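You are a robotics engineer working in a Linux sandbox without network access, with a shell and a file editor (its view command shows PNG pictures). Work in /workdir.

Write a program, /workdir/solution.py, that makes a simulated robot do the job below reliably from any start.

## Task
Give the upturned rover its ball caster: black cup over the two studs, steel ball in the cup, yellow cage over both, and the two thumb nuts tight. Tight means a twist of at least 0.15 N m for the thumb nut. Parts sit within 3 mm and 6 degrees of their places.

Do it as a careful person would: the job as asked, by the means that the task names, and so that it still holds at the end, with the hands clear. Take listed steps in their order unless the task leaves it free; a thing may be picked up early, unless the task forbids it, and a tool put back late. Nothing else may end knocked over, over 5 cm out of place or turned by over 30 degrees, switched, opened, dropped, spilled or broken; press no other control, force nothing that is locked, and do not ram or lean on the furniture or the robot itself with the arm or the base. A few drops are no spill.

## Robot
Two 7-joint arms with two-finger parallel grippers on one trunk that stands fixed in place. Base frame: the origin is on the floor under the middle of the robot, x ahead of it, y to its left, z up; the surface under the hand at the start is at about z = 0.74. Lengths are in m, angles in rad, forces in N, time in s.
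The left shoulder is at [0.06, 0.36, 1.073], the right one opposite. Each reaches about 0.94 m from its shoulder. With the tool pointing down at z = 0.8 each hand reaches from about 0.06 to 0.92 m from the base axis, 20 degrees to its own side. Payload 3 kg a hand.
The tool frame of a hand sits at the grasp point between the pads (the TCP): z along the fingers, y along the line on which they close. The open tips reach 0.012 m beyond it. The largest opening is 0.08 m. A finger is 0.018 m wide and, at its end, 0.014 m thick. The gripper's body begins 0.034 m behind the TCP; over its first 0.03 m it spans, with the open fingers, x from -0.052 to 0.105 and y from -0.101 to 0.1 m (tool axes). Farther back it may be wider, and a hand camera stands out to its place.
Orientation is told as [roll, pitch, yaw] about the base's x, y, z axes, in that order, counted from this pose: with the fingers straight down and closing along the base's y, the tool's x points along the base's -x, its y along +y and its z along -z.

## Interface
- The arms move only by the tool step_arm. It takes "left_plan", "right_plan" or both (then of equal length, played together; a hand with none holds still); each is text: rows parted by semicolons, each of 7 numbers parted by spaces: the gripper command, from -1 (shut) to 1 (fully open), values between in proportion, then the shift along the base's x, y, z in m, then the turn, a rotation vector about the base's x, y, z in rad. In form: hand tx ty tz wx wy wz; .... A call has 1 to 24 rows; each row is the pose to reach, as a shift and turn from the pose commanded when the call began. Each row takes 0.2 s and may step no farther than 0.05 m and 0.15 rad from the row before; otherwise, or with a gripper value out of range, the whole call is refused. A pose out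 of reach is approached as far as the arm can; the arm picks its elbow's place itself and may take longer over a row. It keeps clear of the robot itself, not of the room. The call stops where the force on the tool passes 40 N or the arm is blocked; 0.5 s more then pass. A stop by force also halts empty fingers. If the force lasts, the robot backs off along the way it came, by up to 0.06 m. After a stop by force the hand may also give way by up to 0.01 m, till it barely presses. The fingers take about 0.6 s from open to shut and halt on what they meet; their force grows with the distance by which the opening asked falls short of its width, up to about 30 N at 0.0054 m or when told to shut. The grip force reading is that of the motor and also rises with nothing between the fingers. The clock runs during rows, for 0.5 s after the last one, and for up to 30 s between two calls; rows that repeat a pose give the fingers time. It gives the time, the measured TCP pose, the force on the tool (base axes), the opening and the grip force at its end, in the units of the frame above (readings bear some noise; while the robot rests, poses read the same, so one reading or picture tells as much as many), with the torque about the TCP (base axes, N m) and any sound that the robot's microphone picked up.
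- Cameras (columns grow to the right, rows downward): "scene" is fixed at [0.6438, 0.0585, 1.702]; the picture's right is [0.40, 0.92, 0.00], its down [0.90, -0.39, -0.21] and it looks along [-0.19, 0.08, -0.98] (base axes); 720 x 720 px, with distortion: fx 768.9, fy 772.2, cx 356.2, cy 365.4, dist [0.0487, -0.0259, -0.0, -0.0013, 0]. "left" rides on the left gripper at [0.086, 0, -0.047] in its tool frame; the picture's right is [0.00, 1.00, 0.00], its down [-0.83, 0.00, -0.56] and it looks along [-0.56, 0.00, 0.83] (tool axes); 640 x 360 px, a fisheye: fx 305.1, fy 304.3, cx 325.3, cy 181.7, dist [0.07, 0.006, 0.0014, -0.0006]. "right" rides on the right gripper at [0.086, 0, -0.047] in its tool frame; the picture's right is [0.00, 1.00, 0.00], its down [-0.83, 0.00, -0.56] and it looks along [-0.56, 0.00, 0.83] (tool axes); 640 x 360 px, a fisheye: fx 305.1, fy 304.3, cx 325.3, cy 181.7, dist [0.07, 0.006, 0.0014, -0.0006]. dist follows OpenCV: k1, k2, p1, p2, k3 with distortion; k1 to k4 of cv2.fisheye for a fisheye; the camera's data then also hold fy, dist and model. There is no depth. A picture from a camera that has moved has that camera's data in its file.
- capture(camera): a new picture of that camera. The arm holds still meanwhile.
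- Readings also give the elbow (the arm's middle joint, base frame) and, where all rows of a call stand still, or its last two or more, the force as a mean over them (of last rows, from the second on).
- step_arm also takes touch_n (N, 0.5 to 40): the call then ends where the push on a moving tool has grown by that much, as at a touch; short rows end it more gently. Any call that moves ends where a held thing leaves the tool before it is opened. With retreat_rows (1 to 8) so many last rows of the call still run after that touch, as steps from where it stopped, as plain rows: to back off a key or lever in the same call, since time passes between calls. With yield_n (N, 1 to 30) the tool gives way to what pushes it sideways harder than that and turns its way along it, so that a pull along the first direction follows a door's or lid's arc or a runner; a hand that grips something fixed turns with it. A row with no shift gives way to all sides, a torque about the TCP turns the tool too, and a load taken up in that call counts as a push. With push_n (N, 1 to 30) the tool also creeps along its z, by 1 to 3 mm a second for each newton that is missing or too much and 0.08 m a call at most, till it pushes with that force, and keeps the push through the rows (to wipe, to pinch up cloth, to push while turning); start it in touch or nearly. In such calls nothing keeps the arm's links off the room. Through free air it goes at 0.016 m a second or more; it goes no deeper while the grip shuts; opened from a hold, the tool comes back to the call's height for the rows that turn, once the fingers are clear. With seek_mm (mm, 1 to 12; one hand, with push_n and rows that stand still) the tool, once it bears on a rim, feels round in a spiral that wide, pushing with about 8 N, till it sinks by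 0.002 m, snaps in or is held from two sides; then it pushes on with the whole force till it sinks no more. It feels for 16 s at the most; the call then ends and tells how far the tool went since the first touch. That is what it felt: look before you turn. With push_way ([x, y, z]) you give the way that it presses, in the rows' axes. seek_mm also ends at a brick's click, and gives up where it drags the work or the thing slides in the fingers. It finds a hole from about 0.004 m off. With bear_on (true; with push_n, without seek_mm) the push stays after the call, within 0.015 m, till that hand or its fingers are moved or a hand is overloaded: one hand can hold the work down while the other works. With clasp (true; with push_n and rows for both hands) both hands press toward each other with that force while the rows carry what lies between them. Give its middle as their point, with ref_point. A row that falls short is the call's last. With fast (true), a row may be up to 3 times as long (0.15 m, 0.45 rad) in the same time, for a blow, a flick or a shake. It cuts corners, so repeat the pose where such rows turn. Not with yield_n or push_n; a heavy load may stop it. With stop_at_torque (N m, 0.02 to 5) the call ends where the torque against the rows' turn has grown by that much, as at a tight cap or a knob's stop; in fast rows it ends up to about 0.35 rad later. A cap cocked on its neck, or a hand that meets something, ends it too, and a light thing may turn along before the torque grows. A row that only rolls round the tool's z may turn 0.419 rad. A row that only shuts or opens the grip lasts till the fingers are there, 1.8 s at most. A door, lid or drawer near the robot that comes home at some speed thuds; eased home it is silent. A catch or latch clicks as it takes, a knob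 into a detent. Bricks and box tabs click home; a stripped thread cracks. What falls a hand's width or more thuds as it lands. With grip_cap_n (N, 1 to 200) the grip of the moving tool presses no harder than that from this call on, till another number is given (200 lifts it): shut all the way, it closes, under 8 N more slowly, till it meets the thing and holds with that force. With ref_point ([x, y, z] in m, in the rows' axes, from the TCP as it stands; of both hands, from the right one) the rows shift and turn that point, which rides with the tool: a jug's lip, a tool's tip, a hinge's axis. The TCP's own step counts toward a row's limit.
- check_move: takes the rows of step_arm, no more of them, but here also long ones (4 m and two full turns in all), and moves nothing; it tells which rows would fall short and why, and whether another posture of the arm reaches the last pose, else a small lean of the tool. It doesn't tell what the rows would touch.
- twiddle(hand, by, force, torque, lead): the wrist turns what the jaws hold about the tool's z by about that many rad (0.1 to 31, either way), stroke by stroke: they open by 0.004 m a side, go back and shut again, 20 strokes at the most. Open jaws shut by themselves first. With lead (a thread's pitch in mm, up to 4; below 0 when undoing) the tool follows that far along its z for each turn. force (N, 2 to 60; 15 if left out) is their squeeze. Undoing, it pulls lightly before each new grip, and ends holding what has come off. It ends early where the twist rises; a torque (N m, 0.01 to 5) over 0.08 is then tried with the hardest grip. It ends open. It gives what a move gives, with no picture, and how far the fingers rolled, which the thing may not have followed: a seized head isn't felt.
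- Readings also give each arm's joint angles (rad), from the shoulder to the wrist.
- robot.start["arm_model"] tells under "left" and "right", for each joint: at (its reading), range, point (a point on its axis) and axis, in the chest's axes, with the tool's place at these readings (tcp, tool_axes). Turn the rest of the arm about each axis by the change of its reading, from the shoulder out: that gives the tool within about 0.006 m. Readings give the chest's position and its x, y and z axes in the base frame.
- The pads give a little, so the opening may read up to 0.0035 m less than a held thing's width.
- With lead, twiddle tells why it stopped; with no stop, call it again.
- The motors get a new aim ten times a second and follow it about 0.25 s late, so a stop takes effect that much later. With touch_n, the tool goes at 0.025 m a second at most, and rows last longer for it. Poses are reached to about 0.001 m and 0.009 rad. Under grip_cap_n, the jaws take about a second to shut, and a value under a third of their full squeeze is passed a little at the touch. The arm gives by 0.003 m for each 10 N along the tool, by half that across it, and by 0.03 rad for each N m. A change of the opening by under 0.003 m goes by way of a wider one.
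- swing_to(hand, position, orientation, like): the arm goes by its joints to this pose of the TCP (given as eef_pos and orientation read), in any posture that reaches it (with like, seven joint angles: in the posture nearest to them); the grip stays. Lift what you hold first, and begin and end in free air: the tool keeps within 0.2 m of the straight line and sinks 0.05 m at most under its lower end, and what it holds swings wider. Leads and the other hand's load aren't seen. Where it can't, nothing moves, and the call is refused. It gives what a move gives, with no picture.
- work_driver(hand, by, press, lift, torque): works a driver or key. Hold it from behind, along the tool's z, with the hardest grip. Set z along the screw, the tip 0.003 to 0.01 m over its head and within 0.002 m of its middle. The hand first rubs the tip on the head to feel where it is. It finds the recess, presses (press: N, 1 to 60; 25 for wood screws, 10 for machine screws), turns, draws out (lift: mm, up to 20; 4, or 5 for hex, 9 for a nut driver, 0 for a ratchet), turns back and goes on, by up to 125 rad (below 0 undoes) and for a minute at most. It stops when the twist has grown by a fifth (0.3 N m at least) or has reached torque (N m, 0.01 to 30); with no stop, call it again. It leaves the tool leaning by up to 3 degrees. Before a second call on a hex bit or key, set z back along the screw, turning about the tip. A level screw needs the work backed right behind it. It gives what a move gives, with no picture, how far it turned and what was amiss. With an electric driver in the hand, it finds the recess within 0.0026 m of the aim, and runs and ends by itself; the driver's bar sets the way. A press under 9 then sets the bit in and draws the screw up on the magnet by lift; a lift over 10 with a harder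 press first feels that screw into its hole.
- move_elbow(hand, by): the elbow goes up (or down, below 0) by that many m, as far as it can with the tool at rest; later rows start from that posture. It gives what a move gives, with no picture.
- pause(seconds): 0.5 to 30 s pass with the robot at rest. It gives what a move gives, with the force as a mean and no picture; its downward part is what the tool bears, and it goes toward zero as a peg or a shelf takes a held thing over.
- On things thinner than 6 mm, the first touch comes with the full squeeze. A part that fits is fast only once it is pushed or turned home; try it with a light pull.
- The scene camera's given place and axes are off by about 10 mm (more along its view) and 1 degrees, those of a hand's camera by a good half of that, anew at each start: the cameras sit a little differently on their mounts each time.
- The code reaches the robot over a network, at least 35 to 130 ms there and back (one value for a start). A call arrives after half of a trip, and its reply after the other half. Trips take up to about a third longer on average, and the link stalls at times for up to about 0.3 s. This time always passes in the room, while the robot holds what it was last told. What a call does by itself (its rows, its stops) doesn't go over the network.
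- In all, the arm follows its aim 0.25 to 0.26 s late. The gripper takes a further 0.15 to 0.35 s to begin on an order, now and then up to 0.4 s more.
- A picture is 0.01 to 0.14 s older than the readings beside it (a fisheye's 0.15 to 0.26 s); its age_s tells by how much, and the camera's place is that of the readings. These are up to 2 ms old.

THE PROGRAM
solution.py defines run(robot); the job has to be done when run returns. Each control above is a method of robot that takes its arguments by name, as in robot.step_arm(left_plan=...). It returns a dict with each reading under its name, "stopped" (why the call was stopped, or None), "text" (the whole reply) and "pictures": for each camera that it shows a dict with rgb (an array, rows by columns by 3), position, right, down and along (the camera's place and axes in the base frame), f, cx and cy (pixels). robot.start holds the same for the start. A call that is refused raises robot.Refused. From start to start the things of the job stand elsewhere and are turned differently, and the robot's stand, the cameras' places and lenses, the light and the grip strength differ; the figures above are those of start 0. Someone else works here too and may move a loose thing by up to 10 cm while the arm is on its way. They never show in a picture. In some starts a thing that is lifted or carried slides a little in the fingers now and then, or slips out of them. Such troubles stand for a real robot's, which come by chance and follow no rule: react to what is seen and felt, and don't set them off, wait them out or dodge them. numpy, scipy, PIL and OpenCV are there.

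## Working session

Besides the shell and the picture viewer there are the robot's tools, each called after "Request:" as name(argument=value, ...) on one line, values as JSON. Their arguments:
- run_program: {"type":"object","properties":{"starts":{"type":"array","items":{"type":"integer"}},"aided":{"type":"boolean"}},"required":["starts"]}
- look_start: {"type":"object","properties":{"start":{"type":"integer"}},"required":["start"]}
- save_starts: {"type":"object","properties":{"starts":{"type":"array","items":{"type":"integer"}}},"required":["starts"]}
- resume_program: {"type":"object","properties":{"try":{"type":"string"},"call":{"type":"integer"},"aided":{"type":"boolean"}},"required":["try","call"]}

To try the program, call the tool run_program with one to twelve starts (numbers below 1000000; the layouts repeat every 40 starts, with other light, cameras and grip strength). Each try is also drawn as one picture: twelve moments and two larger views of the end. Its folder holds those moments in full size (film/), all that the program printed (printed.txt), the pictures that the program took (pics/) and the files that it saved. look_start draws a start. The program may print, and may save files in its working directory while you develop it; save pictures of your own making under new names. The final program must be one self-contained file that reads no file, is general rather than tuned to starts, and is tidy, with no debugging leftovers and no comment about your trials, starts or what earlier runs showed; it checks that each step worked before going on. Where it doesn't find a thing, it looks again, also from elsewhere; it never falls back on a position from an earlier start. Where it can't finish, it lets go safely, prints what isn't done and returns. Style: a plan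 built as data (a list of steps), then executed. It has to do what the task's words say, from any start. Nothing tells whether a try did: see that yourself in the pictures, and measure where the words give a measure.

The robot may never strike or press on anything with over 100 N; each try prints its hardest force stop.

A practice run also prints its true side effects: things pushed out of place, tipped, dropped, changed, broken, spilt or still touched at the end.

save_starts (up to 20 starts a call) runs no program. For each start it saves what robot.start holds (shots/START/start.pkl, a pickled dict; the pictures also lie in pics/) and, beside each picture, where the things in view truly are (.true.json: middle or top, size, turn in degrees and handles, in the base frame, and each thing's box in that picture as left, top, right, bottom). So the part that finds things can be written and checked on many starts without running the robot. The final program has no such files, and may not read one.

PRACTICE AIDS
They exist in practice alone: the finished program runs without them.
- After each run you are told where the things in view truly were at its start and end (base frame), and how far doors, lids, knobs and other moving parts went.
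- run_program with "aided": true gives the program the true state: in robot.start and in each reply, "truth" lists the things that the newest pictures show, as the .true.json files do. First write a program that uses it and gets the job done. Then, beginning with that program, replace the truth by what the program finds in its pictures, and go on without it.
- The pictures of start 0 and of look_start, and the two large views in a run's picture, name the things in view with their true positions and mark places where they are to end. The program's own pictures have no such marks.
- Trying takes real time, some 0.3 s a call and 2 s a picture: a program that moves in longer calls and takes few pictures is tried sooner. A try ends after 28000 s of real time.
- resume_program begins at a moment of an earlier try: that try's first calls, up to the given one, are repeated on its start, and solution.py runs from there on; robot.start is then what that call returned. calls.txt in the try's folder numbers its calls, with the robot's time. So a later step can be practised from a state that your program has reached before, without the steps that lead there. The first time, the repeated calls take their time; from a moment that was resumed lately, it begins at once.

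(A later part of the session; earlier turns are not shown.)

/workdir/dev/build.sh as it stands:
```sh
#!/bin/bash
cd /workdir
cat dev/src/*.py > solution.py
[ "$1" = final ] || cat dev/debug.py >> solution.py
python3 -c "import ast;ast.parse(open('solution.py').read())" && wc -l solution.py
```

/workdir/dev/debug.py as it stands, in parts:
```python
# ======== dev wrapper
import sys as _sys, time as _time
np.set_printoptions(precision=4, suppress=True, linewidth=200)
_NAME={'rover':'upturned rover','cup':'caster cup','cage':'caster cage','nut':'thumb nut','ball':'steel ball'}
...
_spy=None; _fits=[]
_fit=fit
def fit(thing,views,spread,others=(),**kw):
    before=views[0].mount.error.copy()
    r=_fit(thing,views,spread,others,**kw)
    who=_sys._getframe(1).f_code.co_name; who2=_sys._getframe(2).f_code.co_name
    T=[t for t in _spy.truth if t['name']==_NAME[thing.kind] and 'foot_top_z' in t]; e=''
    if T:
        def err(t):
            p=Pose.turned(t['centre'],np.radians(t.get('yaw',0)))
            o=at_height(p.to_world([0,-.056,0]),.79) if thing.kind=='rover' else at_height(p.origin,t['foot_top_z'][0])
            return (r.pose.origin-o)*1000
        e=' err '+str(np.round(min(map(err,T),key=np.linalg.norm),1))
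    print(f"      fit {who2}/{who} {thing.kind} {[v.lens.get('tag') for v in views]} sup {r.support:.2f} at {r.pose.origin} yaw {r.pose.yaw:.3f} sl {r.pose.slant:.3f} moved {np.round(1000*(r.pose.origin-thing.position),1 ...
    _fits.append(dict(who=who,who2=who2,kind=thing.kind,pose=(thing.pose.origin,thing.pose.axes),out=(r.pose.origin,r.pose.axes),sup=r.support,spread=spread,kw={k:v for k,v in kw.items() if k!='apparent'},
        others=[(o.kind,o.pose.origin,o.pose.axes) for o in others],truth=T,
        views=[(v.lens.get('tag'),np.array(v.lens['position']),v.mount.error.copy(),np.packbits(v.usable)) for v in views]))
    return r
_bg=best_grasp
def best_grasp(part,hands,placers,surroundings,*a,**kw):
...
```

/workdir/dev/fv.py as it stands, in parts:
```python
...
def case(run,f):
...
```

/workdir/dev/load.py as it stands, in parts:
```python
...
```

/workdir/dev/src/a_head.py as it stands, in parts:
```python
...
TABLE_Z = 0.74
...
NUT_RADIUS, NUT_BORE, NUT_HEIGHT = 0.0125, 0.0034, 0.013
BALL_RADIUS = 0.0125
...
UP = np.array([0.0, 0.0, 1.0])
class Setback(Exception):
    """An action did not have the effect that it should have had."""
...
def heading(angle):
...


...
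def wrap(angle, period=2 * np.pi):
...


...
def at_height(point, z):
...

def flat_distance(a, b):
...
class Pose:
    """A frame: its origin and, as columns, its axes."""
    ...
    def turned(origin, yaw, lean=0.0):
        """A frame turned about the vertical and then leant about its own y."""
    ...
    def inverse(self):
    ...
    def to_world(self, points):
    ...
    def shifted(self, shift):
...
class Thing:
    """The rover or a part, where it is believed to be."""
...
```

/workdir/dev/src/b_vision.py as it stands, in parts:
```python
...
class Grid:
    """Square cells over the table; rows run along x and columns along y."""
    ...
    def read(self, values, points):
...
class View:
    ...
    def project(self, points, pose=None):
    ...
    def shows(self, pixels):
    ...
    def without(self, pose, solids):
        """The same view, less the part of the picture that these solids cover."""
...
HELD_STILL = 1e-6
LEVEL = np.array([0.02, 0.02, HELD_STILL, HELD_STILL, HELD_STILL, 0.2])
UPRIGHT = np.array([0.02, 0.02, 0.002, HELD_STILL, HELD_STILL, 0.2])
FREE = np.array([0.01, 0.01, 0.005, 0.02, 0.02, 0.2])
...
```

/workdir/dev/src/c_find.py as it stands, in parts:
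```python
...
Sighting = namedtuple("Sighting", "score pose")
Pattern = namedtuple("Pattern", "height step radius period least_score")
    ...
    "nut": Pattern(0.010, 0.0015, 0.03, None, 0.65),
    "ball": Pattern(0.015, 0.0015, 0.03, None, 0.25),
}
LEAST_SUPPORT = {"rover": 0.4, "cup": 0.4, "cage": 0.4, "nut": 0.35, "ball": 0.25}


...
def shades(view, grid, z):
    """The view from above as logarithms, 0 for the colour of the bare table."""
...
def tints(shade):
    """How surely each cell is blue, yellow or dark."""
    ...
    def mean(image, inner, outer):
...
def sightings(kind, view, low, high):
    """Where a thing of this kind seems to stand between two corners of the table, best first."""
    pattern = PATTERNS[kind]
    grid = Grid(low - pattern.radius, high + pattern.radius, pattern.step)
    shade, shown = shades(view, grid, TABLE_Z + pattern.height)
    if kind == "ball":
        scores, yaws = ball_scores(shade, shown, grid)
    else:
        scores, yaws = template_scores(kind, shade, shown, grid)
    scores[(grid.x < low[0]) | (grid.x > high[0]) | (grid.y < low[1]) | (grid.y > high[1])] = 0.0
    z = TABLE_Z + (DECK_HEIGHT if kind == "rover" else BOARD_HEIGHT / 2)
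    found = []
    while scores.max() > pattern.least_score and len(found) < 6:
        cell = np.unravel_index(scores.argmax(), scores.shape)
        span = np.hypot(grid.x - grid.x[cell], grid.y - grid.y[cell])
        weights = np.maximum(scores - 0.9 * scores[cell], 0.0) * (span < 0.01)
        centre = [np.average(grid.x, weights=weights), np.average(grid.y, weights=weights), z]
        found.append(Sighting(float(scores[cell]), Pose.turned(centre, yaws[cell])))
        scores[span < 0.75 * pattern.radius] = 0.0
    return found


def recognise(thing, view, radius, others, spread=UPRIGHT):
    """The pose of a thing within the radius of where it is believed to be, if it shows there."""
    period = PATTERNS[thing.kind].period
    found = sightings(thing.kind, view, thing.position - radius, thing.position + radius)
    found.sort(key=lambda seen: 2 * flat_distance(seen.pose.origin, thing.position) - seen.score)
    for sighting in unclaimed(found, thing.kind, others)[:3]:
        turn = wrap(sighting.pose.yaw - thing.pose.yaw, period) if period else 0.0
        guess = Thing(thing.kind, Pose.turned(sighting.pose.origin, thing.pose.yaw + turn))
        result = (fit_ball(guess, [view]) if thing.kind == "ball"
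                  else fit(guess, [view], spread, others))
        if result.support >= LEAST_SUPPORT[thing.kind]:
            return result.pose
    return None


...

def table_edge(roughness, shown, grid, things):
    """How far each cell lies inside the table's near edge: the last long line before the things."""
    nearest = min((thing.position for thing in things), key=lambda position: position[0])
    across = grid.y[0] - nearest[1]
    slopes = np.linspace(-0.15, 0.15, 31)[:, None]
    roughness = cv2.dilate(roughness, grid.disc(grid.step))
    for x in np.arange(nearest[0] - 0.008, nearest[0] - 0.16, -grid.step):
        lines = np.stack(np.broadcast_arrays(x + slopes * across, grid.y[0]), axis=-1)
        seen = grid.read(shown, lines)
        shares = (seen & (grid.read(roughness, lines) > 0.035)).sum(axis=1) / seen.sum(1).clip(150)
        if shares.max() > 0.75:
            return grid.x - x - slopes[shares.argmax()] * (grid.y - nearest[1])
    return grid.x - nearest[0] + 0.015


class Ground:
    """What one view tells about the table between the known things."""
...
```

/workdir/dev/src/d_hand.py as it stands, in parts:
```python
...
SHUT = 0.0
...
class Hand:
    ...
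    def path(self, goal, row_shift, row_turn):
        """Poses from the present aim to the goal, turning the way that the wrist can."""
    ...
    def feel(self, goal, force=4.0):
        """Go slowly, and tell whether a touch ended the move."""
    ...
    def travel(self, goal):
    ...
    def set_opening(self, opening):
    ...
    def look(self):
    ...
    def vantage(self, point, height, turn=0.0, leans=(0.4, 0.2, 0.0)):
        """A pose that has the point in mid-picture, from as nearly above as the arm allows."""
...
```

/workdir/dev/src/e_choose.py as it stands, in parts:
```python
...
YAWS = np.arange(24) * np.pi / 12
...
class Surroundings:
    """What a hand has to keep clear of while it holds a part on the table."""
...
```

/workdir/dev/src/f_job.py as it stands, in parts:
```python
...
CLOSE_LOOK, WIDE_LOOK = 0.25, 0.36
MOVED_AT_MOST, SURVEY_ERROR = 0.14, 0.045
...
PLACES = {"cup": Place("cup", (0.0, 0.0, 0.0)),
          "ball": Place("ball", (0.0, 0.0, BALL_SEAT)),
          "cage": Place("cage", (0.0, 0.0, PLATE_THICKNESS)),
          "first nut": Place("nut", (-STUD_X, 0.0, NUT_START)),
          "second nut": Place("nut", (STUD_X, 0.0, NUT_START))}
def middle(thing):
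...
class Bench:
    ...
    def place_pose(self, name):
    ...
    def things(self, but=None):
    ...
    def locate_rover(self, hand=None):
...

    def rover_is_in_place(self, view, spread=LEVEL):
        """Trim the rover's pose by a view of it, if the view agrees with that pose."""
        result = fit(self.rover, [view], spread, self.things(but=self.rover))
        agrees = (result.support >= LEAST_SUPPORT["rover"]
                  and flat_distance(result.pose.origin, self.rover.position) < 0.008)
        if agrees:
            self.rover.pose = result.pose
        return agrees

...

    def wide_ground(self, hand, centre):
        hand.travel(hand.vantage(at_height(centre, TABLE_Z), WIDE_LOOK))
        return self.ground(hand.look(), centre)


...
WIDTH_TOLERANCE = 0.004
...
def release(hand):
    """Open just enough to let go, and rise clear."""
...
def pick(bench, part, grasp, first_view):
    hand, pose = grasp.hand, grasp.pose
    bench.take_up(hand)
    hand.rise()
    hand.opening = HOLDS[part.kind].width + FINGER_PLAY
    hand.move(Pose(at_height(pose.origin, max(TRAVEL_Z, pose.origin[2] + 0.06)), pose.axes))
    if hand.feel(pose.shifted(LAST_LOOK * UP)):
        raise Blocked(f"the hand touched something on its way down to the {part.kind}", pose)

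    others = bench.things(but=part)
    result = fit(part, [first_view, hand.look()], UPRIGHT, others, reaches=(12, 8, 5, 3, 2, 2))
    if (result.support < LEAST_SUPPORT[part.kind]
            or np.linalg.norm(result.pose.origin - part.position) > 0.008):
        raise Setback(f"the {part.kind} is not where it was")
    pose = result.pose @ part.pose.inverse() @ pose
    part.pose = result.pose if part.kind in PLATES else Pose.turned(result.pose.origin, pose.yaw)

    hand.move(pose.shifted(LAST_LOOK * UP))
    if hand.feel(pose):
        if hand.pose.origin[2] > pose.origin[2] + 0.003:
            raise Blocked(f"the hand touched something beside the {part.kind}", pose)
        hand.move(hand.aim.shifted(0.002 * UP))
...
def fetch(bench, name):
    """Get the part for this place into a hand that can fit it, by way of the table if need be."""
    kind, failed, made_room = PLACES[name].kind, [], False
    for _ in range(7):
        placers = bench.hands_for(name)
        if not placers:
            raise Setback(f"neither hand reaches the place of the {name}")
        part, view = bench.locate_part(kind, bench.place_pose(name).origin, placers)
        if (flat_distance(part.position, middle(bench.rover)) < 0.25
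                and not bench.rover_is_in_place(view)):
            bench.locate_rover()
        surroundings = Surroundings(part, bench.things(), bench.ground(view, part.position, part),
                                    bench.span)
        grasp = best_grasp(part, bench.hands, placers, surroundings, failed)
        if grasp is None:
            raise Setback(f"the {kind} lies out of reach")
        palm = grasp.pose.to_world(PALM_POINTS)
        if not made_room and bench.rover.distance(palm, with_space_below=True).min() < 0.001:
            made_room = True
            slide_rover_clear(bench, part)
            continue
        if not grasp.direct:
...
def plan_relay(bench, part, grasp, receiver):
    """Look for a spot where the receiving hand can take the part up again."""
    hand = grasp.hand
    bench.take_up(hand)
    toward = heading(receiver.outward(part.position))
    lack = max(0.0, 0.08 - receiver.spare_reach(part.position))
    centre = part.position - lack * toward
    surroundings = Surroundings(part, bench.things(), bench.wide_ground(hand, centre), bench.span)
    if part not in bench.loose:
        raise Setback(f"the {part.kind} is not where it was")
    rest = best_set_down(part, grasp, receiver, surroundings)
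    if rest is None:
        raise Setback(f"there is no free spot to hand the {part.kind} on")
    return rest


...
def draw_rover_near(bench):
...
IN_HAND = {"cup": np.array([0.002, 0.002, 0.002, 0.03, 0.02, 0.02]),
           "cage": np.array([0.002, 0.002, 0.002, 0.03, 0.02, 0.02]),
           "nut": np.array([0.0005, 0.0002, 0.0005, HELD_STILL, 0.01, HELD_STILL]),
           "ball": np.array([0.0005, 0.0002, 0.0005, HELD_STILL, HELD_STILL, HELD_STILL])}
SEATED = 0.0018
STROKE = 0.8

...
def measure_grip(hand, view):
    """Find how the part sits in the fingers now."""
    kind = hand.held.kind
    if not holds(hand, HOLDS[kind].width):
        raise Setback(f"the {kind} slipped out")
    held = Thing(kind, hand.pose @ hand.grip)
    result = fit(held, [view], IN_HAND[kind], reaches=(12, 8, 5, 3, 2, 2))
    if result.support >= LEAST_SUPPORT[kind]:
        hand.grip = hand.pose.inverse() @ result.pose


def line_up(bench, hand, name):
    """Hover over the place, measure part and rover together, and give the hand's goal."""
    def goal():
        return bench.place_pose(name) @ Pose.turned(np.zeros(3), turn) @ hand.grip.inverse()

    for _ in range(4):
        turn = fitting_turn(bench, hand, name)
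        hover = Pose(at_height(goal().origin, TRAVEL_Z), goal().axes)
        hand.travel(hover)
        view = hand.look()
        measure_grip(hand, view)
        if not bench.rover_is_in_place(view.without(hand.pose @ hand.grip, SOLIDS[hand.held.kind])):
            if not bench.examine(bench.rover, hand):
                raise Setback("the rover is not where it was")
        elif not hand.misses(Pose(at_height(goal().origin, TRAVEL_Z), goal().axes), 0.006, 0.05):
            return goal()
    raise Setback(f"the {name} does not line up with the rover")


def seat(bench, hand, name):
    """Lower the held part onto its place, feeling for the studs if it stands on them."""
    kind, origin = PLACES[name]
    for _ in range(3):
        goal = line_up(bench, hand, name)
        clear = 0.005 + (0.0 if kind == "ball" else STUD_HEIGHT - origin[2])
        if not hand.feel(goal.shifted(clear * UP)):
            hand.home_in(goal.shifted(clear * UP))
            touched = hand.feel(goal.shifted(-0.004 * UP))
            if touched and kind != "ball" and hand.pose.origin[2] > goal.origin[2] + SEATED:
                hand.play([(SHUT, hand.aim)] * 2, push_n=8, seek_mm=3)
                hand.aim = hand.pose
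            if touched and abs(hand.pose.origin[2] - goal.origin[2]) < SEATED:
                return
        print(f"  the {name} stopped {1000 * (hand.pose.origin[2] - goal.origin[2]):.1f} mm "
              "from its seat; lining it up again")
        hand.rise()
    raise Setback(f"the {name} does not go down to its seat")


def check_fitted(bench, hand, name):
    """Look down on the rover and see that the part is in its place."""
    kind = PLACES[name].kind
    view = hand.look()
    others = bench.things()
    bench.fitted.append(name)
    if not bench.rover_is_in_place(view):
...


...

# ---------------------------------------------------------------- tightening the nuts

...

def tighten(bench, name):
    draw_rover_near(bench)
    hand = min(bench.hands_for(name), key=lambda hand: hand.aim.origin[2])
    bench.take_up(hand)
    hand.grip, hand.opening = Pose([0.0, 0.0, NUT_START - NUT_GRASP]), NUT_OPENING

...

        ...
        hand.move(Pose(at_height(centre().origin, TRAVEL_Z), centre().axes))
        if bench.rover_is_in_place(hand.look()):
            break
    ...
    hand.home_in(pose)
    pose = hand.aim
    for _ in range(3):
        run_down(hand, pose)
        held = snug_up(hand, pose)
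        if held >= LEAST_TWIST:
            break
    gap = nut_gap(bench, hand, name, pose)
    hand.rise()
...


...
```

```bash
cd /workdir/dev; python3 - <<'E'
p='src/c_find.py'; s=open(p).read()
s=s.replace('''    "ball": Pattern(0.015, 0.0015, 0.03, None, 0.25),
}
LEAST_SUPPORT = {"rover": 0.4, "cup": 0.4, "cage": 0.4, "nut": 0.35, "ball": 0.25}
''','''    "ball": Pattern(0.015, 0.0015, 0.03, None, 0.08),
}
LEAST_BALL_SCORE = 0.85
LEAST_SUPPORT = {"rover": 0.4, "cup": 0.4, "cage": 0.4, "nut": 0.35, "ball": 0.35}
''')
s=s.replace('''        scores[span < 0.75 * pattern.radius] = 0.0
    return found
''','''        scores[span < 0.75 * pattern.radius] = 0.0
    if kind == "ball":
        fits = [fit_ball(Thing(kind, seen.pose), [view]) for seen in found]
        found = [Sighting(seen.score + result.support, result.pose)
                 for seen, result in zip(found, fits)
                 if seen.score + result.support > LEAST_BALL_SCORE]
    return sorted(found, key=lambda seen: -seen.score)
''')
s=s.replace('''        turn = wrap(sighting.pose.yaw - thing.pose.yaw, period) if period else 0.0
        guess = Thing(thing.kind, Pose.turned(sighting.pose.origin, thing.pose.yaw + turn))
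        result = (fit_ball(guess, [view]) if thing.kind == "ball"
                  else fit(guess, [view], spread, others))
''','''        if thing.kind == "ball":
            return sighting.pose
        turn = wrap(sighting.pose.yaw - thing.pose.yaw, period) if period else 0.0
        guess = Thing(thing.kind, Pose.turned(sighting.pose.origin, thing.pose.yaw + turn))
        result = fit(guess, [view], spread, others)
''')
s=s.replace('''def table_edge(''','''def ball_shows_in_cup(view, foot):
    """Whether the cup's mouth holds something that is neither black nor the deck's blue."""
    grid = Grid.around(foot, 0.005, 0.0005)
    shade, shown = shades(view, grid, foot[2] + 1.7 * BALL_RADIUS)
    return (shown & (shade.max(axis=-1) > -0.9) & (tints(shade)["blue"] < 0.5)).mean() > 0.3


def table_edge(''')
open(p,'w').write(s)

p='src/f_job.py'; s=open(p).read()
a=s.index('    def rover_is_in_place'); b=s.index('    def wide_ground')
s=s[:a]+'''    def rover_in(self, view):
        """The rover's pose in a view, if the view agrees with where it is believed to be."""
        result = fit(self.rover, [view], LEVEL, self.things(but=self.rover))
        agrees = (result.support >= LEAST_SUPPORT["rover"]
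                  and flat_distance(result.pose.origin, self.rover.position) < 0.008)
        return result.pose if agrees else None

    def trim_rover(self, view):
        """Trim the rover's pose by a view from above its studs; tell whether it showed there."""
        pose = self.rover_in(view)
        self.rover.pose = pose or self.rover.pose
        return pose is not None

    def ground(self, view, centre, measured=None):
        """Map the table in a view; parts that are not where they should show are forgotten."""
        for part in [part for part in self.loose if part is not measured]:
            around = part.position + 0.04 * heading(YAWS[::3])
            if flat_distance(part.position, centre) < 0.3 and view.shows(view.project(around)).all():
                pose = recognise(part, view, SURVEY_ERROR, self.things(but=part))
                if pose:
                    part.pose = pose
                else:
                    self.loose.remove(part)
        return Ground(view, centre, self.things())

'''+s[b:]
s=s.replace('''    others = bench.things(but=part)
    result = fit(part, [first_view, hand.look()], UPRIGHT, others, reaches=(12, 8, 5, 3, 2, 2))
    if (result.support < LEAST_SUPPORT[part.kind]
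            or np.linalg.norm(result.pose.origin - part.position) > 0.008):
''','''    views = [first_view, hand.look()]
    result = (fit_ball(part, views) if part.kind == "ball"
              else close_fit(part, views, UPRIGHT, bench.things(but=part)))
    if (result.support < LEAST_SUPPORT[part.kind]
            or flat_distance(result.pose.origin, part.position) > 0.008):
''')
s=s.replace('''        if (flat_distance(part.position, middle(bench.rover)) < 0.25
                and not bench.rover_is_in_place(view)):
            bench.locate_rover()
        surroundings = Surroundings(part, bench.things(), bench.ground(view, part.position, part),
                                    bench.span)
''','''        if flat_distance(part.position, middle(bench.rover)) < 0.25 and not bench.rover_in(view):
            bench.locate_rover()
        ground = bench.ground(view, part.position, part)
        surroundings = Surroundings(part, bench.things(), ground, bench.span)
''')
s=s.replace('''    centre = part.position - lack * toward
    surroundings = Surroundings(part, bench.things(), bench.wide_ground(hand, centre), bench.span)
    if part not in bench.loose:
        raise Setback(f"the {part.kind} is not where it was")
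''','''    ground = bench.wide_ground(hand, part.position - lack * toward, part)
    surroundings = Surroundings(part, bench.things(), ground, bench.span)
''')
s=s.replace('''    def wide_ground(self, hand, centre):
        hand.travel(hand.vantage(at_height(centre, TABLE_Z), WIDE_LOOK))
        return self.ground(hand.look(), centre)
''','''    def wide_ground(self, hand, centre, measured=None):
        hand.travel(hand.vantage(at_height(centre, TABLE_Z), WIDE_LOOK))
        return self.ground(hand.look(), centre, measured)
''')
s=s.replace('''           "nut": np.array([0.0005, 0.0002, 0.0005, HELD_STILL, 0.01, HELD_STILL]),
           "ball": np.array([0.0005, 0.0002, 0.0005, HELD_STILL, HELD_STILL, HELD_STILL])}
SEATED = 0.0018
''','''           "nut": np.array([0.0005, 0.0002, 0.0005, HELD_STILL, 0.01, HELD_STILL])}
SEATED = {"cup": 0.002, "cage": 0.002, "nut": 0.003, "ball": 0.006}
''')
s=s.replace('''    held = Thing(kind, hand.pose @ hand.grip)
    result = fit(held, [view], IN_HAND[kind], reaches=(12, 8, 5, 3, 2, 2))
    if result.support >= LEAST_SUPPORT[kind]:
        hand.grip = hand.pose.inverse() @ result.pose
''','''    if kind in IN_HAND:
        result = close_fit(Thing(kind, hand.pose @ hand.grip), [view], IN_HAND[kind])
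        if result.support >= LEAST_SUPPORT[kind]:
            hand.grip = hand.pose.inverse() @ result.pose
''')
s=s.replace('if not bench.rover_is_in_place(view.without(','if not bench.trim_rover(view.without(')
s=s.replace('''            touched = hand.feel(goal.shifted(-0.004 * UP))
            if touched and kind != "ball" and hand.pose.origin[2] > goal.origin[2] + SEATED:
''','''            touched = hand.feel(goal.shifted(-(SEATED[kind] + 0.002) * UP))
            if touched and kind != "ball" and hand.pose.origin[2] > goal.origin[2] + SEATED[kind]:
''')
s=s.replace('''            if touched and abs(hand.pose.origin[2] - goal.origin[2]) < SEATED:
''','''            if touched and abs(hand.pose.origin[2] - goal.origin[2]) < SEATED[kind]:
''')
a=s.index('def check_fitted'); b=s.index('# ---------------------------------------------------------------- tightening')
s=s[:a]+'''def shows_in_place(bench, hand, name):
    """Look down on the rover and tell whether the part is in its place."""
    kind = PLACES[name].kind
    view = hand.look()
    if not bench.trim_rover(view):
        bench.locate_rover(hand)
        view = hand.look()
    place = bench.place_pose(name)
    if kind == "ball":
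        return ball_shows_in_cup(view, place.origin)
    others = [thing for thing in bench.things() if thing.kind != kind]
    result = fit(Thing(kind, place), [view], FREE, others, reaches=(5, 3, 2, 2))
    return (result.support >= LEAST_SUPPORT[kind] and result.pose.slant < 0.06
            and np.linalg.norm(result.pose.origin - place.origin) < 0.0025)


def install(bench, name):
    """Fit a part; a nut, yellow on yellow, is not checked by sight but by feel as it is turned."""
    if name in bench.fitted:
        return
    draw_rover_near(bench)
    hand = fetch(bench, name)
    if hand.held.kind == "ball":
        centre = hand.grip.to_world(BALL_RADIUS * UP)
        hand.grip = Pose(centre - BALL_RADIUS * UP)
    seat(bench, hand, name)
    bench.fitted.append(name)
    release(hand)
    if PLACES[name].kind != "nut" and not shows_in_place(bench, hand, name):
        bench.fitted.remove(name)
        raise Setback(f"the {name} does not show in its place")


'''+s[b:]
s=s.replace('''def tighten(bench, name):
    draw_rover_near(bench)
''','''def tighten(bench, name):
    install(bench, name)
    draw_rover_near(bench)
''')
s=s.replace('if bench.rover_is_in_place(hand.look()):','if bench.trim_rover(hand.look()):')
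s=s.replace('''    pose = hand.aim
    for _ in range(3):
        run_down''','''    pose = hand.aim
    hand.set_opening(SHUT)
    if hand.width < 2 * NUT_RADIUS - WIDTH_TOLERANCE:
        bench.fitted.remove(name)
        raise Setback(f"the {name} is not on its stud")
    for _ in range(3):
        run_down''')
open(p,'w').write(s)

p='debug.py'; s=open(p).read()
s=s.replace("import sys as _sys, time as _time\n","""import sys as _sys, time as _time, builtins as _b
_logf=open('log.txt','w')
def _p(*a): _b.print(*a,file=_logf,flush=True)
def print(*a):
    _p(*a)
    if str(a[0]).startswith(('  ','Not done','The caster')): _b.print(*a)
""")
head,tail=s.split("np.set_printoptions",1)
tail=tail.replace("print(","_p(").replace("; _p('.'*1500)","")
tail=tail.replace("_bg=best_grasp",'''_fb=fit_ball
def fit_ball(thing,views):
    r=_fb(thing,views)
    if len(views)>1:
        T=[t for t in _spy.truth if t['name']=='steel ball']
        _p(f"      ball {[v.lens.get('tag') for v in views]} sup {r.support:.2f} at {r.pose.origin} moved {np.round(1000*(r.pose.origin-thing.position),1)} err {T and np.round(1000*(r.pose.origin+BALL_RADIUS*UP-T[0]['centre']),1)}")
    return r
_cf=close_fit
def close_fit(thing,views,spread,others=()):
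    global fit
    keep,fit=fit,_fit
    try: r=_cf(thing,views,spread,others)
    finally: fit=keep
    _note(thing,views,spread,others,{},r,_sys._getframe(1).f_code.co_name,_sys._getframe(2).f_code.co_name); return r
_bg=best_grasp''')
tail=tail.replace('''    before=views[0].mount.error.copy()
    r=_fit(thing,views,spread,others,**kw)
    who=_sys._getframe(1).f_code.co_name; who2=_sys._getframe(2).f_code.co_name
''','''    r=_fit(thing,views,spread,others,**kw)
    _note(thing,views,spread,others,kw,r,_sys._getframe(1).f_code.co_name,_sys._getframe(2).f_code.co_name); return r
def _note(thing,views,spread,others,kw,r,who,who2):
''')
open(p,'w').write(head+"np.set_printoptions"+tail)
E
grep -n rover_is_in src/*.py; ./build.sh; python3 - <<'E'
import sys; sys.path.insert(0,'/workdir/dev')
from fv import *
F=fits('012_start0')
for f in F:
    if f['who']=='check_fitted' and f['kind'] in('cup','ball'):
        t,views,o=case('012_start0',f); foot=at_height(t.position,.8097); grid = Grid.around(foot, 0.005, 0.0005)
        shade, shown = shades(views[0], grid, foot[2] + 1.7 * BALL_RADIUS)
        print(f['kind'],ball_shows_in_cup(views[0],foot),np.percentile(shade.max(-1),[10,30,50,70,90]),tints(shade)['blue'].mean(),shown.mean())
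E
```

```text
1776 solution.py
cup True [-0.7968 -0.7542 -0.6775 -0.146  -0.0376] 0.43047336 1.0
ball True [-0.7874 -0.5163 -0.1334  0.4524  0.4973] 0.0002321524 1.0
```

```bash
cd /workdir/dev; sed -i 's/(shade.max(axis=-1) > -0.9) & (tints(shade)\["blue"\] < 0.5)).mean() > 0.3/(shade.max(axis=-1) > -0.45) \& (tints(shade)["blue"] < 0.5)).mean() > 0.2/' src/c_find.py; grep -n -A4 "def ball_shows" src/c_find.py; ./build.sh
```

```text
160:def ball_shows_in_cup(view, foot):
161-    """Whether the cup's mouth holds something that is neither black nor the deck's blue."""
162-    grid = Grid.around(foot, 0.005, 0.0005)
163-    shade, shown = shades(view, grid, foot[2] + 1.7 * BALL_RADIUS)
164-    return (shown & (shade.max(axis=-1) > -0.45) & (tints(shade)["blue"] < 0.5)).mean() > 0.2
1776 solution.py
```

Request:
run_program(starts=[0,1,5,6], aided=true)

```text
start 0: the program ran to its end; ended at 517 s after 299 calls; force stops 0; side effects: none; picture: runs/014_start0/film.png
truly, at the start (base frame, m): upturned rover middle [0.606, 0.011, 0.787], turned -80.0 degrees; caster cup middle [0.638, 0.35, 0.757], turned -90.0 degrees; steel ball middle [0.719, 0.167, 0.753], turned -4.0 degrees; caster cage middle [0.548, 0.35, 0.763], turned -90.0 degrees; thumb nut middle [0.483, 0.36, 0.746], turned -106.0 degrees; thumb nut middle [0.524, 0.154, 0.746], turned -86.0 degrees; caster parts board middle [0.59, 0.31, 0.745], turned -90.0 degrees; model wheel middle [0.794, -0.05, 0.755], turned -58.0 degrees; nine-hole beam middle [0.76, -0.21, 0.745], turned -28.0 degrees; wheels tray middle [0.82, -0.05, 0.76], turned -90.0 degrees; model wheel middle [0.846, -0.11, 0.755], turned -62.0 degrees
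truly, at the end (base frame, m): upturned rover middle [0.603, 0.012, 0.787], turned -80.0 degrees; caster cup middle [0.547, 0.002, 0.802], turned -79.0 degrees; steel ball middle [0.547, 0.002, 0.822], turned 6.0 degrees; caster cage middle [0.547, 0.002, 0.814], turned -79.0 degrees; thumb nut middle [0.556, -0.049, 0.808], turned 152.0 degrees; thumb nut middle [0.538, 0.054, 0.808], turned -100.0 degrees; caster parts board middle [0.59, 0.31, 0.745], turned -90.0 degrees
truly, parts that move: main mouse second button slides from 0 (shut) to 1 (open) mm: -0 at the start, -0 to -0 on the way, -0 at the end
  the first nut holds against 0.27 N m, 0.1 mm above the cage
  the hand touched something beside the nut; choosing another grasp
  the hand touched something beside the nut; choosing another grasp
  the second nut holds against 0.30 N m, 0.0 mm above the cage
The caster is fitted and both nuts are tight.

start 1: the program ran to its end; ended at 546 s after 310 calls; force stops 0; side effects: none; picture: runs/014_start1/film.png
truly, at the start (base frame, m): upturned rover middle [0.653, -0.093, 0.787], turned -93.0 degrees; caster cup middle [0.705, 0.344, 0.757], turned -88.0 degrees; steel ball middle [0.662, 0.205, 0.758], turned -69.0 degrees; caster cage middle [0.615, 0.342, 0.763], turned -88.0 degrees; thumb nut middle [0.53, 0.355, 0.746], turned -179.0 degrees; thumb nut middle [0.754, 0.111, 0.746], turned 133.0 degrees; caster parts board middle [0.658, 0.303, 0.745], turned -88.0 degrees; nine-hole beam middle [0.81, -0.21, 0.745], turned -28.0 degrees; memory stick middle [0.784, 0.484, 0.744], turned -70.0 degrees
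truly, at the end (base frame, m): upturned rover middle [0.645, -0.091, 0.787], turned -96.0 degrees; caster cup middle [0.589, -0.086, 0.802], turned -96.0 degrees; steel ball middle [0.589, -0.086, 0.822], turned -120.0 degrees; caster cage middle [0.589, -0.086, 0.814], turned -96.0 degrees; thumb nut middle [0.584, -0.137, 0.808], turned 92.0 degrees; thumb nut middle [0.595, -0.034, 0.808], turned -3.0 degrees
truly, parts that move: main mouse second button slides from 0 (shut) to 1 (open) mm: -0 at the start, -0 to -0 on the way, -0 at the end; top drawer slides from 0 (shut) to 380 (open) mm: 0 at the start, 0 to 0 on the way, 0 at the end
  the first nut holds against 0.35 N m, -0.0 mm above the cage
  the second nut holds against 0.37 N m, -0.1 mm above the cage
The caster is fitted and both nuts are tight.

start 5: the program ran to its end; ended at 705 s after 379 calls; force stops 0; side effects: none; picture: runs/014_start5/film.png
truly, at the start (base frame, m): upturned rover middle [0.668, -0.159, 0.787], turned 85.0 degrees; caster cup middle [0.688, 0.25, 0.757], turned -90.0 degrees; steel ball middle [0.691, 0.014, 0.753], turned -169.0 degrees; caster cage middle [0.598, 0.25, 0.763], turned -90.0 degrees; thumb nut middle [0.76, 0.236, 0.746], turned 138.0 degrees; thumb nut middle [0.52, 0.314, 0.746], turned -19.0 degrees; caster parts board middle [0.64, 0.21, 0.745], turned -90.0 degrees; eject button middle [0.791, 0.521, 1.014], slid to -0.0 (shut 0.0, open 0.002); fifteen-hole beam middle [0.828, 0.284, 0.749], turned -88.0 degrees; memory stick middle [0.784, 0.384, 0.744], turned -70.0 degrees; eleven-hole beam middle [0.856, 0.29, 0.749], turned -91.0 degrees; forty-tooth gear middle [0.83, 0.129, 0.747], turned -126.0 degrees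; beams tray middle [0.87, 0.29, 0.76], turned -90.0 degrees; thirteen-hole beam middle [0.884, 0.299, 0.749], turned -91.0 degrees; nine-hole beam middle [0.81, -0.31, 0.745], turned -28.0 degrees; twenty-four-tooth gear middle [0.83, 0.07, 0.747], turned -50.0 degrees
truly, at the end (base frame, m): upturned rover middle [0.669, -0.161, 0.787], turned 85.0 degrees; caster cup middle [0.725, -0.165, 0.802], turned 85.0 degrees; steel ball middle [0.725, -0.165, 0.822], turned 140.0 degrees; caster cage middle [0.725, -0.165, 0.814], turned 85.0 degrees; thumb nut middle [0.72, -0.218, 0.808], turned 109.0 degrees; thumb nut middle [0.73, -0.114, 0.808], turned -44.0 degrees
truly, parts that move: eject button slides from 0 (shut) to 2 (open) mm: -0 at the start, -0 to -0 on the way, -0 at the end; main mouse second button slides from 0 (shut) to 1 (open) mm: -0 at the start, -0 to -0 on the way, -0 at the end; main mouse wheel turns from 0 (shut) to 360 (open) degrees: -0 at the start, -0 to -0 on the way, -0 at the end; main mouse main button slides from 0 (shut) to 1 (open) mm: -0 at the start, -0 to -0 on the way, -0 at the end
  the cup is not where it was
  the first nut holds against 0.35 N m, -0.1 mm above the cage
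  the second nut holds against 0.26 N m, 0.2 mm above the cage
The caster is fitted and both nuts are tight.

start 6: the program ran to its end; ended at 1008 s after 560 calls; force stops 0; side effects: none; picture: runs/014_start6/film.png
truly, at the start (base frame, m): upturned rover middle [0.807, -0.08, 0.787], turned 8.0 degrees; caster cup middle [0.836, 0.307, 0.757], turned -91.0 degrees; steel ball middle [0.744, 0.073, 0.753], turned 114.0 degrees; caster cage middle [0.746, 0.309, 0.763], turned -91.0 degrees; thumb nut middle [0.915, 0.296, 0.746], turned -133.0 degrees; thumb nut middle [0.734, 0.206, 0.751], turned 18.0 degrees; caster parts board middle [0.787, 0.268, 0.745], turned -91.0 degrees
truly, at the end (base frame, m): upturned rover middle [0.799, -0.072, 0.787], turned 7.0 degrees; caster cup middle [0.806, -0.128, 0.802], turned 7.0 degrees; steel ball middle [0.806, -0.128, 0.822], turned 151.0 degrees; caster cage middle [0.806, -0.127, 0.814], turned 7.0 degrees; thumb nut middle [0.857, -0.121, 0.808], turned 1.0 degrees; thumb nut middle [0.754, -0.134, 0.808], turned -76.0 degrees
truly, parts that move: main mouse second button slides from 0 (shut) to 1 (open) mm: -0 at the start, -0 to -0 on the way, -0 at the end; top drawer slides from 0 (shut) to 380 (open) mm: 0 at the start, 0 to 0 on the way, 0 at the end; middle drawer slides from 0 (shut) to 380 (open) mm: 0 at the start, 0 to 0 on the way, 0 at the end; generator crank turns from 0 (shut) to 360 (open) degrees: -0 at the start, -0 to -0 on the way, -0 at the end; kitchen scale tare button slides from 0 (shut) to 2 (open) mm: -0 at the start, -0 to -0 on the way, -0 at the end
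  the first nut holds against 0.29 N m, 0.1 mm above the cage
  the second nut holds against 0.38 N m, -0.1 mm above the cage
  the rover does not slide back
  the rover does not slide back
The caster is fitted and both nuts are tight.
```

```bash
cd /workdir; cat > dev/lg.sh <<'E'
#!/bin/bash
# compact log
sed -e 's/the force on the tool changed by as much as was asked.*/touch/' -e 's/the commanded pose.*//' -e 's/ sl 0.000//' -e 's/  */ /g' /workdir/runs/$1/log.txt | grep -v 'ground/recognise\|calibrate/recognise' | cut -c1-${2:-170}
E
chmod +x dev/lg.sh; dev/lg.sh 014_start6
```

```text
== #0 t=0
find the rover and the parts
 fit take_up/calibrate rover ['012r', '016r', '020r', '024r'] sup 0.73 at [ 0.816 -0.1334 0.79 ] yaw 0.145 moved [ 6.1 0.7 -0. ] err [ 1.2 2. -0. ] mount [ 0.0059 0.0036 
 fit examine/recognise rover ['028r'] sup 0.86 at [ 0.8165 -0.1336 0.79 ] yaw 0.144 moved [0.5 0.7 0. ] err [1.7 1.9 0. ]
== #18 t=28.1
put the cup over the studs
 rover shift [-0.06 -0.05 0. ]
 fit examine/recognise rover ['033r'] sup 0.87 at [ 0.8165 -0.1338 0.79 ] yaw 0.144 moved [0.1 0.8 0. ] err [1.7 1.6 0. ]
 fit examine/recognise rover ['049r'] sup 0.79 at [ 0.7579 -0.1792 0.79 ] yaw 0.155 moved [-1. 0.9 0. ] err [1.1 1.1 0. ]
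 fit take_up/calibrate cage ['057l', '060l', '064l', '068l'] sup 0.85 at [0.7458 0.3086 0.7448] yaw 1.547 moved [ 2.7 -9.4 2.3] err [-0.2 -0.4 -0.2] mount [-0.0002 0.0069
 fit examine/recognise cup ['072l'] sup 0.92 at [0.836 0.3068 0.7444] yaw 1.547 moved [-0.4 0.2 1.9] err [-0. -0.2 -0.6]
 grasp #49 cup left cost 4.3 crowd 0.0 yaw -1.59 lean -0.00 direct False
 set down at [0.6939 0.037 0.7625]
 fit fetch/pick cup ['072l', '085l'] sup 0.88 at [0.836 0.3065 0.7449] yaw 1.547 moved [-0. -0.2 0.5] err [-0. -0.5 -0.1]
 #63 t=101.8 ["stopped in row 6 (left hand): touch
 fit examine/recognise cup ['112r'] sup 0.95 at [0.6967 0.0382 0.7396] yaw 1.753 moved [ 1.9 2.8 -2.9] err [ 1.7 1.2 -0.4]
 fit fetch/rover_in rover ['112r'] sup 0.76 at [ 0.7571 -0.1779 0.79 ] yaw 0.155 moved [-0.7 1.3 -0. ] err [ 0.3 2.4 -0. ]
 grasp #69 cup left cost 4.1 crowd 0.1 yaw -1.39 lean -0.00 direct False
 set down at [0.8034 0.2119 0.7625]
 fit fetch/pick cup ['112r', '129l'] sup 0.78 at [0.6952 0.0377 0.7411] yaw 1.755 moved [-1.4 -0.5 1.5] err [0.2 0.7 1.1]
 #84 t=145.9 ["stopped in row 5 (left hand): touch
 fit examine/recognise cup ['151l'] sup 0.92 at [0.8037 0.2113 0.7442] yaw -1.960 moved [-0.3 0. 1.7] err [-0.3 0.3 -0.8]
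 grasp #89 cup left cost 4.1 crowd 0.0 yaw 1.18 lean -0.00 direct False
 set down at [0.6942 0.0381 0.7625]
 fit fetch/pick cup ['151l', '164l'] sup 0.81 at [0.8035 0.2109 0.7447] yaw -1.960 moved [-0.2 -0.4 0.5] err [-0.5 -0.1 -0.3]
 #103 t=181.6 ["stopped in row 6 (left hand): touch
 fit examine/recognise cup ['192r'] sup 0.92 at [0.6955 0.0395 0.7397] yaw 1.567 moved [ 2. 2.6 -2.8] err [ 1.5 1.5 -0.3]
 fit fetch/rover_in rover ['192r'] sup 0.70 at [ 0.7573 -0.178 0.79 ] yaw 0.157 moved [-0.5 1.2 -0. ] err [ 0.6 2.3 -0. ]
 grasp #109 cup left cost 4.0 crowd 0.0 yaw -1.57 lean -0.00 direct False
 set down at [0.8025 0.2132 0.7625]
 fit fetch/pick cup ['192r', '209l'] sup 0.77 at [0.6942 0.039 0.7412] yaw 1.568 moved [-1.3 -0.4 1.5] err [0.2 1. 1.2]
 #124 t=226.0 ["stopped in row 6 (left hand): touch
 fit examine/recognise cup ['232l'] sup 0.94 at [0.8032 0.2129 0.7441] yaw -2.042 moved [-0.2 -0. 1.6] err [ 0.2 -0.1 -0.9]
 grasp #129 cup left cost 4.0 crowd 0.0 yaw 1.10 lean -0.00 direct False
 set down at [0.6935 0.039 0.7625]
 fit fetch/pick cup ['232l', '244l'] sup 0.80 at [0.803 0.2127 0.7449] yaw -2.042 moved [-0.2 -0.2 0.8] err [-0. -0.3 -0.1]
 #143 t=261.8 ["stopped in row 6 (left hand): touch
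 fit examine/recognise cup ['273r'] sup 0.95 at [0.6977 0.041 0.74 ] yaw 1.637 moved [ 1.8 2.8 -2.5] err [ 1.7 1. -0. ]
 fit fetch/rover_in rover ['273r'] sup 0.74 at [ 0.7571 -0.1779 0.79 ] yaw 0.155 moved [-0.8 1.3 -0. ] err [ 0.3 2.4 -0. ]
 grasp #149 cup right cost 3.8 crowd 2.0 yaw 0.59 lean -0.00 direct True
 fit fetch/pick cup ['273r', '281r'] sup 0.93 at [0.6977 0.0409 0.7393] yaw 1.636 moved [ 0.1 -0.1 -0.7] err [ 1.7 0.9 -0.7]
 fit line_up/measure_grip cup ['291r'] sup 0.88 at [ 0.7589 -0.1795 0.8598] yaw -2.898 sl 0.008 moved [ 1.4 -0.4 0. ] err [-0.1 1.5 -0.2]
 fit trim_rover/rover_in rover ['291r'] sup 0.85 at [ 0.7573 -0.1797 0.79 ] yaw 0.156 moved [-0.6 -0.5 0. ] err [0.5 0.6 0. ]
 fit line_up/measure_grip cup ['293r'] sup 0.89 at [ 0.7575 -0.1794 0.8597] yaw -2.989 sl 0.003 moved [0.2 0.2 0.2] err [ 0.5 1.6 -0.3]
 fit trim_rover/rover_in rover ['293r'] sup 0.87 at [ 0.7573 -0.1794 0.79 ] yaw 0.156 moved [ 0.1 0.3 -0. ] err [0.6 0.9 0. ]
 #166 t=299.4 ["stopped in row 7 (right hand): touch
 fit trim_rover/rover_in rover ['302r'] sup 0.82 at [ 0.7573 -0.1793 0.79 ] yaw 0.155 moved [-0. 0.1 0. ] err [0.6 1. 0. ]
 fit install/shows_in_place cup ['302r'] sup 0.91 at [ 0.7569 -0.1788 0.7898] yaw 0.155 sl 0.006 moved [-0.4 0.5 -0.2] err [-0.1 1.2 -0.2]
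== #170 t=302.8
put the ball in the cup
 fit fetch/rover_in rover ['307r'] sup 0.60 at [ 0.757 -0.1775 0.79 ] yaw 0.151 moved [-0.4 1.8 -0. ] err [0.2 2.8 0. ]
 grasp #173 ball right cost 1.3 crowd 0.7 yaw 1.05 lean -0.20 direct True
 ball ['307r', '315r'] sup 0.73 at [0.7447 0.0742 0.74 ] moved [ 1.4 -0.2 -2.5] err [ 0.7 1.2 -0.5]
 fit trim_rover/rover_in rover ['323r'] sup 0.92 at [ 0.7574 -0.1792 0.79 ] yaw 0.156 moved [ 0.1 0.1 -0. ] err [0.7 1.1 0. ]
 #189 t=330.7 ["stopped in row 3 (right hand): touch
 fit trim_rover/rover_in rover ['333r'] sup 0.90 at [ 0.7573 -0.1791 0.79 ] yaw 0.155 moved [-0.1 0.2 -0. ] err [ 0.5 1.2 -0. ]
== #193 t=333.9
put the cage over both
 fit examine/recognise cage ['341l'] sup 0.99 at [0.7458 0.3088 0.7442] yaw 1.547 moved [-0.6 0.1 1.7] err [-0.2 -0.2 -0.8]
 grasp #197 cage left cost 4.1 crowd 0.0 yaw -1.59 lean -0.00 direct False
 set down at [0.7349 0.0622 0.7655]
 fit fetch/pick cage ['341l', '353l'] sup 0.88 at [0.7459 0.3087 0.7449] yaw 1.547 moved [ 0.2 -0.2 0.7] err [-0.1 -0.3 -0.1]
 #211 t=368.3 ["stopped in row 5 (left hand): touch
 fit examine/recognise cage ['380r'] sup 0.86 at [0.7358 0.0651 0.7388] yaw 2.621 moved [ 2. 1.8 -3.7] err [ 1.8 2.1 -1.2]
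 fit fetch/rover_in rover ['380r'] sup 0.67 at [ 0.7572 -0.1778 0.79 ] yaw 0.153 moved [-0.1 1.3 -0. ] err [ 0.4 2.5 -0. ]
 grasp #217 cage right cost 5.0 crowd 0.5 yaw -0.52 lean -0.32 direct False
 set down at [ 0.8028 -0.3364 0.768 ]
 fit fetch/pick cage ['380r', '393r'] sup 0.79 at [0.7352 0.0643 0.7396] yaw 2.621 moved [-0.6 -0.8 0.8] err [ 1.2 1.3 -0.4]
 #231 t=409.2 ["stopped in row 4 (right hand): touch
 fit examine/recognise cage ['416r'] sup 0.97 at [ 0.8046 -0.3366 0.7391] yaw 1.571 moved [ 3.2 0.2 -3.4] err [ 1.6 1.4 -0.9]
 fit fetch/rover_in rover ['416r'] sup 0.86 at [ 0.7581 -0.1797 0.79 ] yaw 0.158 moved [ 0.8 -0.7 0. ] err [1.4 0.6 0. ]
 grasp #236 cage right cost 6.7 crowd 6.5 yaw -1.57 lean -0.00 direct True
 fit fetch/pick cage ['416r', '424r'] sup 0.78 at [ 0.8035 -0.3366 0.74 ] yaw 1.572 moved [-1.1 0. 0.9] err [ 0.5 1.4 -0. ]
 fit line_up/measure_grip cage ['435r'] sup 0.97 at [ 0.7586 -0.1774 0.8562] yaw -2.995 sl 0.009 moved [ 1.7 1.2 -0.4] err [ 0.6 0.6 -0.8]
 fit trim_rover/rover_in rover ['435r'] sup 0.78 at [ 0.7577 -0.1801 0.79 ] yaw 0.156 moved [ 0.4 -1. -0. ] err [ 1. 0.2 -0. ]
 #250 t=441.0 ["stopped in row 6 (right hand): touch
 fit trim_rover/rover_in rover ['444r'] sup 0.77 at [ 0.7578 -0.1796 0.79 ] yaw 0.156 moved [ 0.1 0.5 -0. ] err [ 1. 0.7 -0. ]
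 fit install/shows_in_place cage ['444r'] sup 0.79 at [ 0.7581 -0.1798 0.796 ] yaw 0.154 sl 0.008 moved [ 0.3 -0.2 -0.1] err [ 1.1 1.2 -0. ]
== #254 t=444.2
put the first nut on its stud
 fit examine/recognise nut ['452l'] sup 0.82 at [0.7354 0.2054 0.7419] yaw -0.000 moved [-0.2 0.1 -0.6] err [ 0.4 -0.6 -3.1]
 grasp #258 nut left cost 5.9 crowd 2.0 yaw -0.79 lean -0.00 direct False
 set down at [0.7147 0.061 0.7565]
 fit fetch/pick nut ['452l', '462l'] sup 0.72 at [0.7342 0.2057 0.7451] yaw -0.000 moved [-1.2 0.3 3.3] err [-0.8 -0.3 0.1]
 #272 t=476.6 ["stopped in row 7 (left hand): touch
 fit examine/recognise nut ['487r'] sup 0.89 at [0.7152 0.0623 0.74 ] yaw -0.529 moved [ 1.1 0.5 -2.5] err [1.2 1.3 0. ]
 fit fetch/rover_in rover ['487r'] sup 0.69 at [ 0.7572 -0.1779 0.79 ] yaw 0.155 moved [-0.6 1.7 -0. ] err [ 0.4 2.5 -0. ]
 grasp #278 nut right cost 1.6 crowd 1.0 yaw 1.83 lean -0.00 direct True
 fit fetch/pick nut ['487r', '496r'] sup 0.78 at [0.7146 0.0618 0.7403] yaw -0.530 moved [-0.6 -0.5 0.3] err [0.6 0.8 0.3]
 fit line_up/measure_grip nut ['505r'] sup 0.43 at [ 0.7067 -0.1874 0.8643] yaw 0.162 sl 0.009 moved [ 0.3 0.3 -1.3] err [ 1.7 0.6 -0.7]
 fit trim_rover/rover_in rover ['505r'] sup 0.83 at [ 0.7576 -0.1797 0.79 ] yaw 0.159 moved [-0.2 -0.1 -0. ] err [ 0.8 0.6 -0. ]
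 #292 t=511.0 ["stopped in row 4 (right hand): touch
== #294 t=513.2
tighten the first nut
 fit trim_rover/rover_in rover ['515r'] sup 0.85 at [ 0.7569 -0.1796 0.79 ] yaw 0.151 moved [-0.7 0.1 -0. ] err [ 0.2 0.7 -0. ]
 #356 t=652.2 ['stopped in row 3 (right hand): the torque grew by the amount asked; 
 #366 t=665.2 ["stopped in row 4 (right hand): touch
 the first nut holds against 0.29 N m, 0.1 mm above the cage
== #367 t=666.2
put the second nut on its stud
 fit examine/recognise nut ['675l'] sup 0.84 at [0.9145 0.2959 0.7404] yaw -0.000 moved [ 1.1 -0.2 -2.1] err [-0.5 -0.1 0.4]
 grasp #371 nut left cost 8.9 crowd 3.2 yaw 2.88 lean 0.55 direct False
 set down at [0.718 0.0511 0.7603]
 fit fetch/pick nut ['675l', '691l'] sup 0.57 at [0.9148 0.2957 0.74 ] yaw -0.000 moved [ 0.3 -0.1 -0.4] err [-0.2 -0.3 -0. ]
 #386 t=706.6 ["stopped in row 6 (left hand): touch
 fit examine/recognise nut ['718r'] sup 0.84 at [0.7202 0.0562 0.7407] yaw -1.836 moved [ 0.4 0.2 -1.8] err [1.2 1.2 0.7]
 fit fetch/rover_in rover ['718r'] sup 0.65 at [ 0.7538 -0.1787 0.79 ] yaw 0.136 moved [-3.1 0.9 -0. ] err [-0. 2.7 -0. ]
 grasp #392 nut right cost 1.4 crowd 0.7 yaw -1.05 lean -0.00 direct True
 fit fetch/pick nut ['718r', '727r'] sup 0.79 at [0.7201 0.0562 0.7403] yaw -1.836 moved [-0.1 0. -0.4] err [1.1 1.2 0.3]
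 fit line_up/measure_grip nut ['737r'] sup 0.65 at [ 0.8094 -0.1717 0.8653] yaw 0.148 sl 0.006 moved [ 1.7 0.9 -0.8] err [ 0.4 1.3 -0.7]
 fit trim_rover/rover_in rover ['737r'] sup 0.70 at [ 0.7541 -0.1803 0.79 ] yaw 0.134 moved [-2.9 -0.7 -0. ] err [ 0.3 1.2 -0. ]
 #406 t=742.9 ["stopped in row 4 (right hand): touch
== #408 t=745.0
tighten the second nut
 fit trim_rover/rover_in rover ['747r'] sup 0.70 at [ 0.7541 -0.1801 0.79 ] yaw 0.136 moved [ 0.1 0.2 -0. ] err [ 0.3 1.4 -0. ]
 #462 t=871.9 ['stopped in row 5 (right hand): the torque grew by the amount asked; 
 #471 t=883.6 ["stopped in row 4 (right hand): touch
 the second nut holds against 0.38 N m, -0.1 mm above the cage
== #472 t=884.8
leave the rover where it stood
 fit examine/recognise rover ['887r'] sup 0.79 at [ 0.7549 -0.1788 0.79 ] yaw 0.143 moved [-0.9 0.6 0. ] err [1.1 2.6 0. ]
 #479 t=895.2 ["stopped in row 3 (right hand): touch
 fit examine/recognise rover ['900r'] sup 0.79 at [ 0.7557 -0.1742 0.79 ] yaw 0.144 moved [-1.6 0.7 0. ] err [0.9 2.3 0. ]
 fit examine/recognise rover ['902r'] sup 0.79 at [ 0.7557 -0.1741 0.79 ] yaw 0.145 moved [-1.2 0.9 0. ] err [0.9 2.4 0. ]
 #491 t=912.6 ["stopped in row 3 (right hand): touch
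 fit examine/recognise rover ['917r'] sup 0.80 at [ 0.7572 -0.1692 0.79 ] yaw 0.140 moved [-1.4 0.6 0. ] err [0.4 2.2 0. ]
 fit examine/recognise rover ['919r'] sup 0.78 at [ 0.7575 -0.1691 0.79 ] yaw 0.139 moved [-1.1 0.8 0. ] err [0.7 2.3 0. ]
 #503 t=929.8 ["stopped in row 3 (right hand): touch
 fit examine/recognise rover ['934r'] sup 0.85 at [ 0.7588 -0.165 0.79 ] yaw 0.140 moved [ 0.6 -0.4 0. ] err [1. 1.4 0. ]
 the rover does not slide back
 fit examine/recognise rover ['939r'] sup 0.83 at [ 0.7589 -0.1649 0.79 ] yaw 0.139 moved [ 0.6 -0.2 0. ] err [1.1 1.5 0. ]
 #517 t=947.5 ["stopped in row 2 (right hand): touch
 fit examine/recognise rover ['952r'] sup 0.85 at [ 0.7593 -0.162 0.79 ] yaw 0.138 moved [ 0.1 -0.5 -0. ] err [ 1.5 1.4 -0. ]
 fit examine/recognise rover ['954r'] sup 0.85 at [ 0.7594 -0.162 0.79 ] yaw 0.138 moved [ 0.6 -0.2 0. ] err [1.6 1.4 0. ]
 #528 t=963.1 ["stopped in row 5 (right hand): touch
 fit examine/recognise rover ['968r'] sup 0.87 at [ 0.7691 -0.1519 0.79 ] yaw 0.142 moved [ 0.1 -0.6 0. ] err [1.3 1.6 0. ]
 fit examine/recognise rover ['970r'] sup 0.86 at [ 0.7688 -0.1518 0.79 ] yaw 0.141 moved [ 0.3 -0.5 -0. ] err [ 1. 1.7 -0. ]
 #540 t=980.0 ["stopped in row 6 (right hand): touch
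 fit examine/recognise rover ['985r'] sup 0.87 at [ 0.7839 -0.1395 0.79 ] yaw 0.138 moved [-0.1 -0.5 -0. ] err [ 1.1 2. -0. ]
 the rover does not slide back
 fit examine/recognise rover ['989r'] sup 0.87 at [ 0.7844 -0.1396 0.79 ] yaw 0.137 moved [-1.4 -0.2 0. ] err [1.6 1.9 0. ]
 #554 t=999.3 ["stopped in row 6 (right hand): touch
 fit examine/recognise rover ['1004r'] sup 0.87 at [ 0.8071 -0.1256 0.79 ] yaw 0.127 moved [-0.1 -0.6 -0. ] err [ 1.2 2. -0. ]
== #559 t=1004.1
take the hands away
The caster is fitted and both nuts are tight.
end 560 1008.3
```

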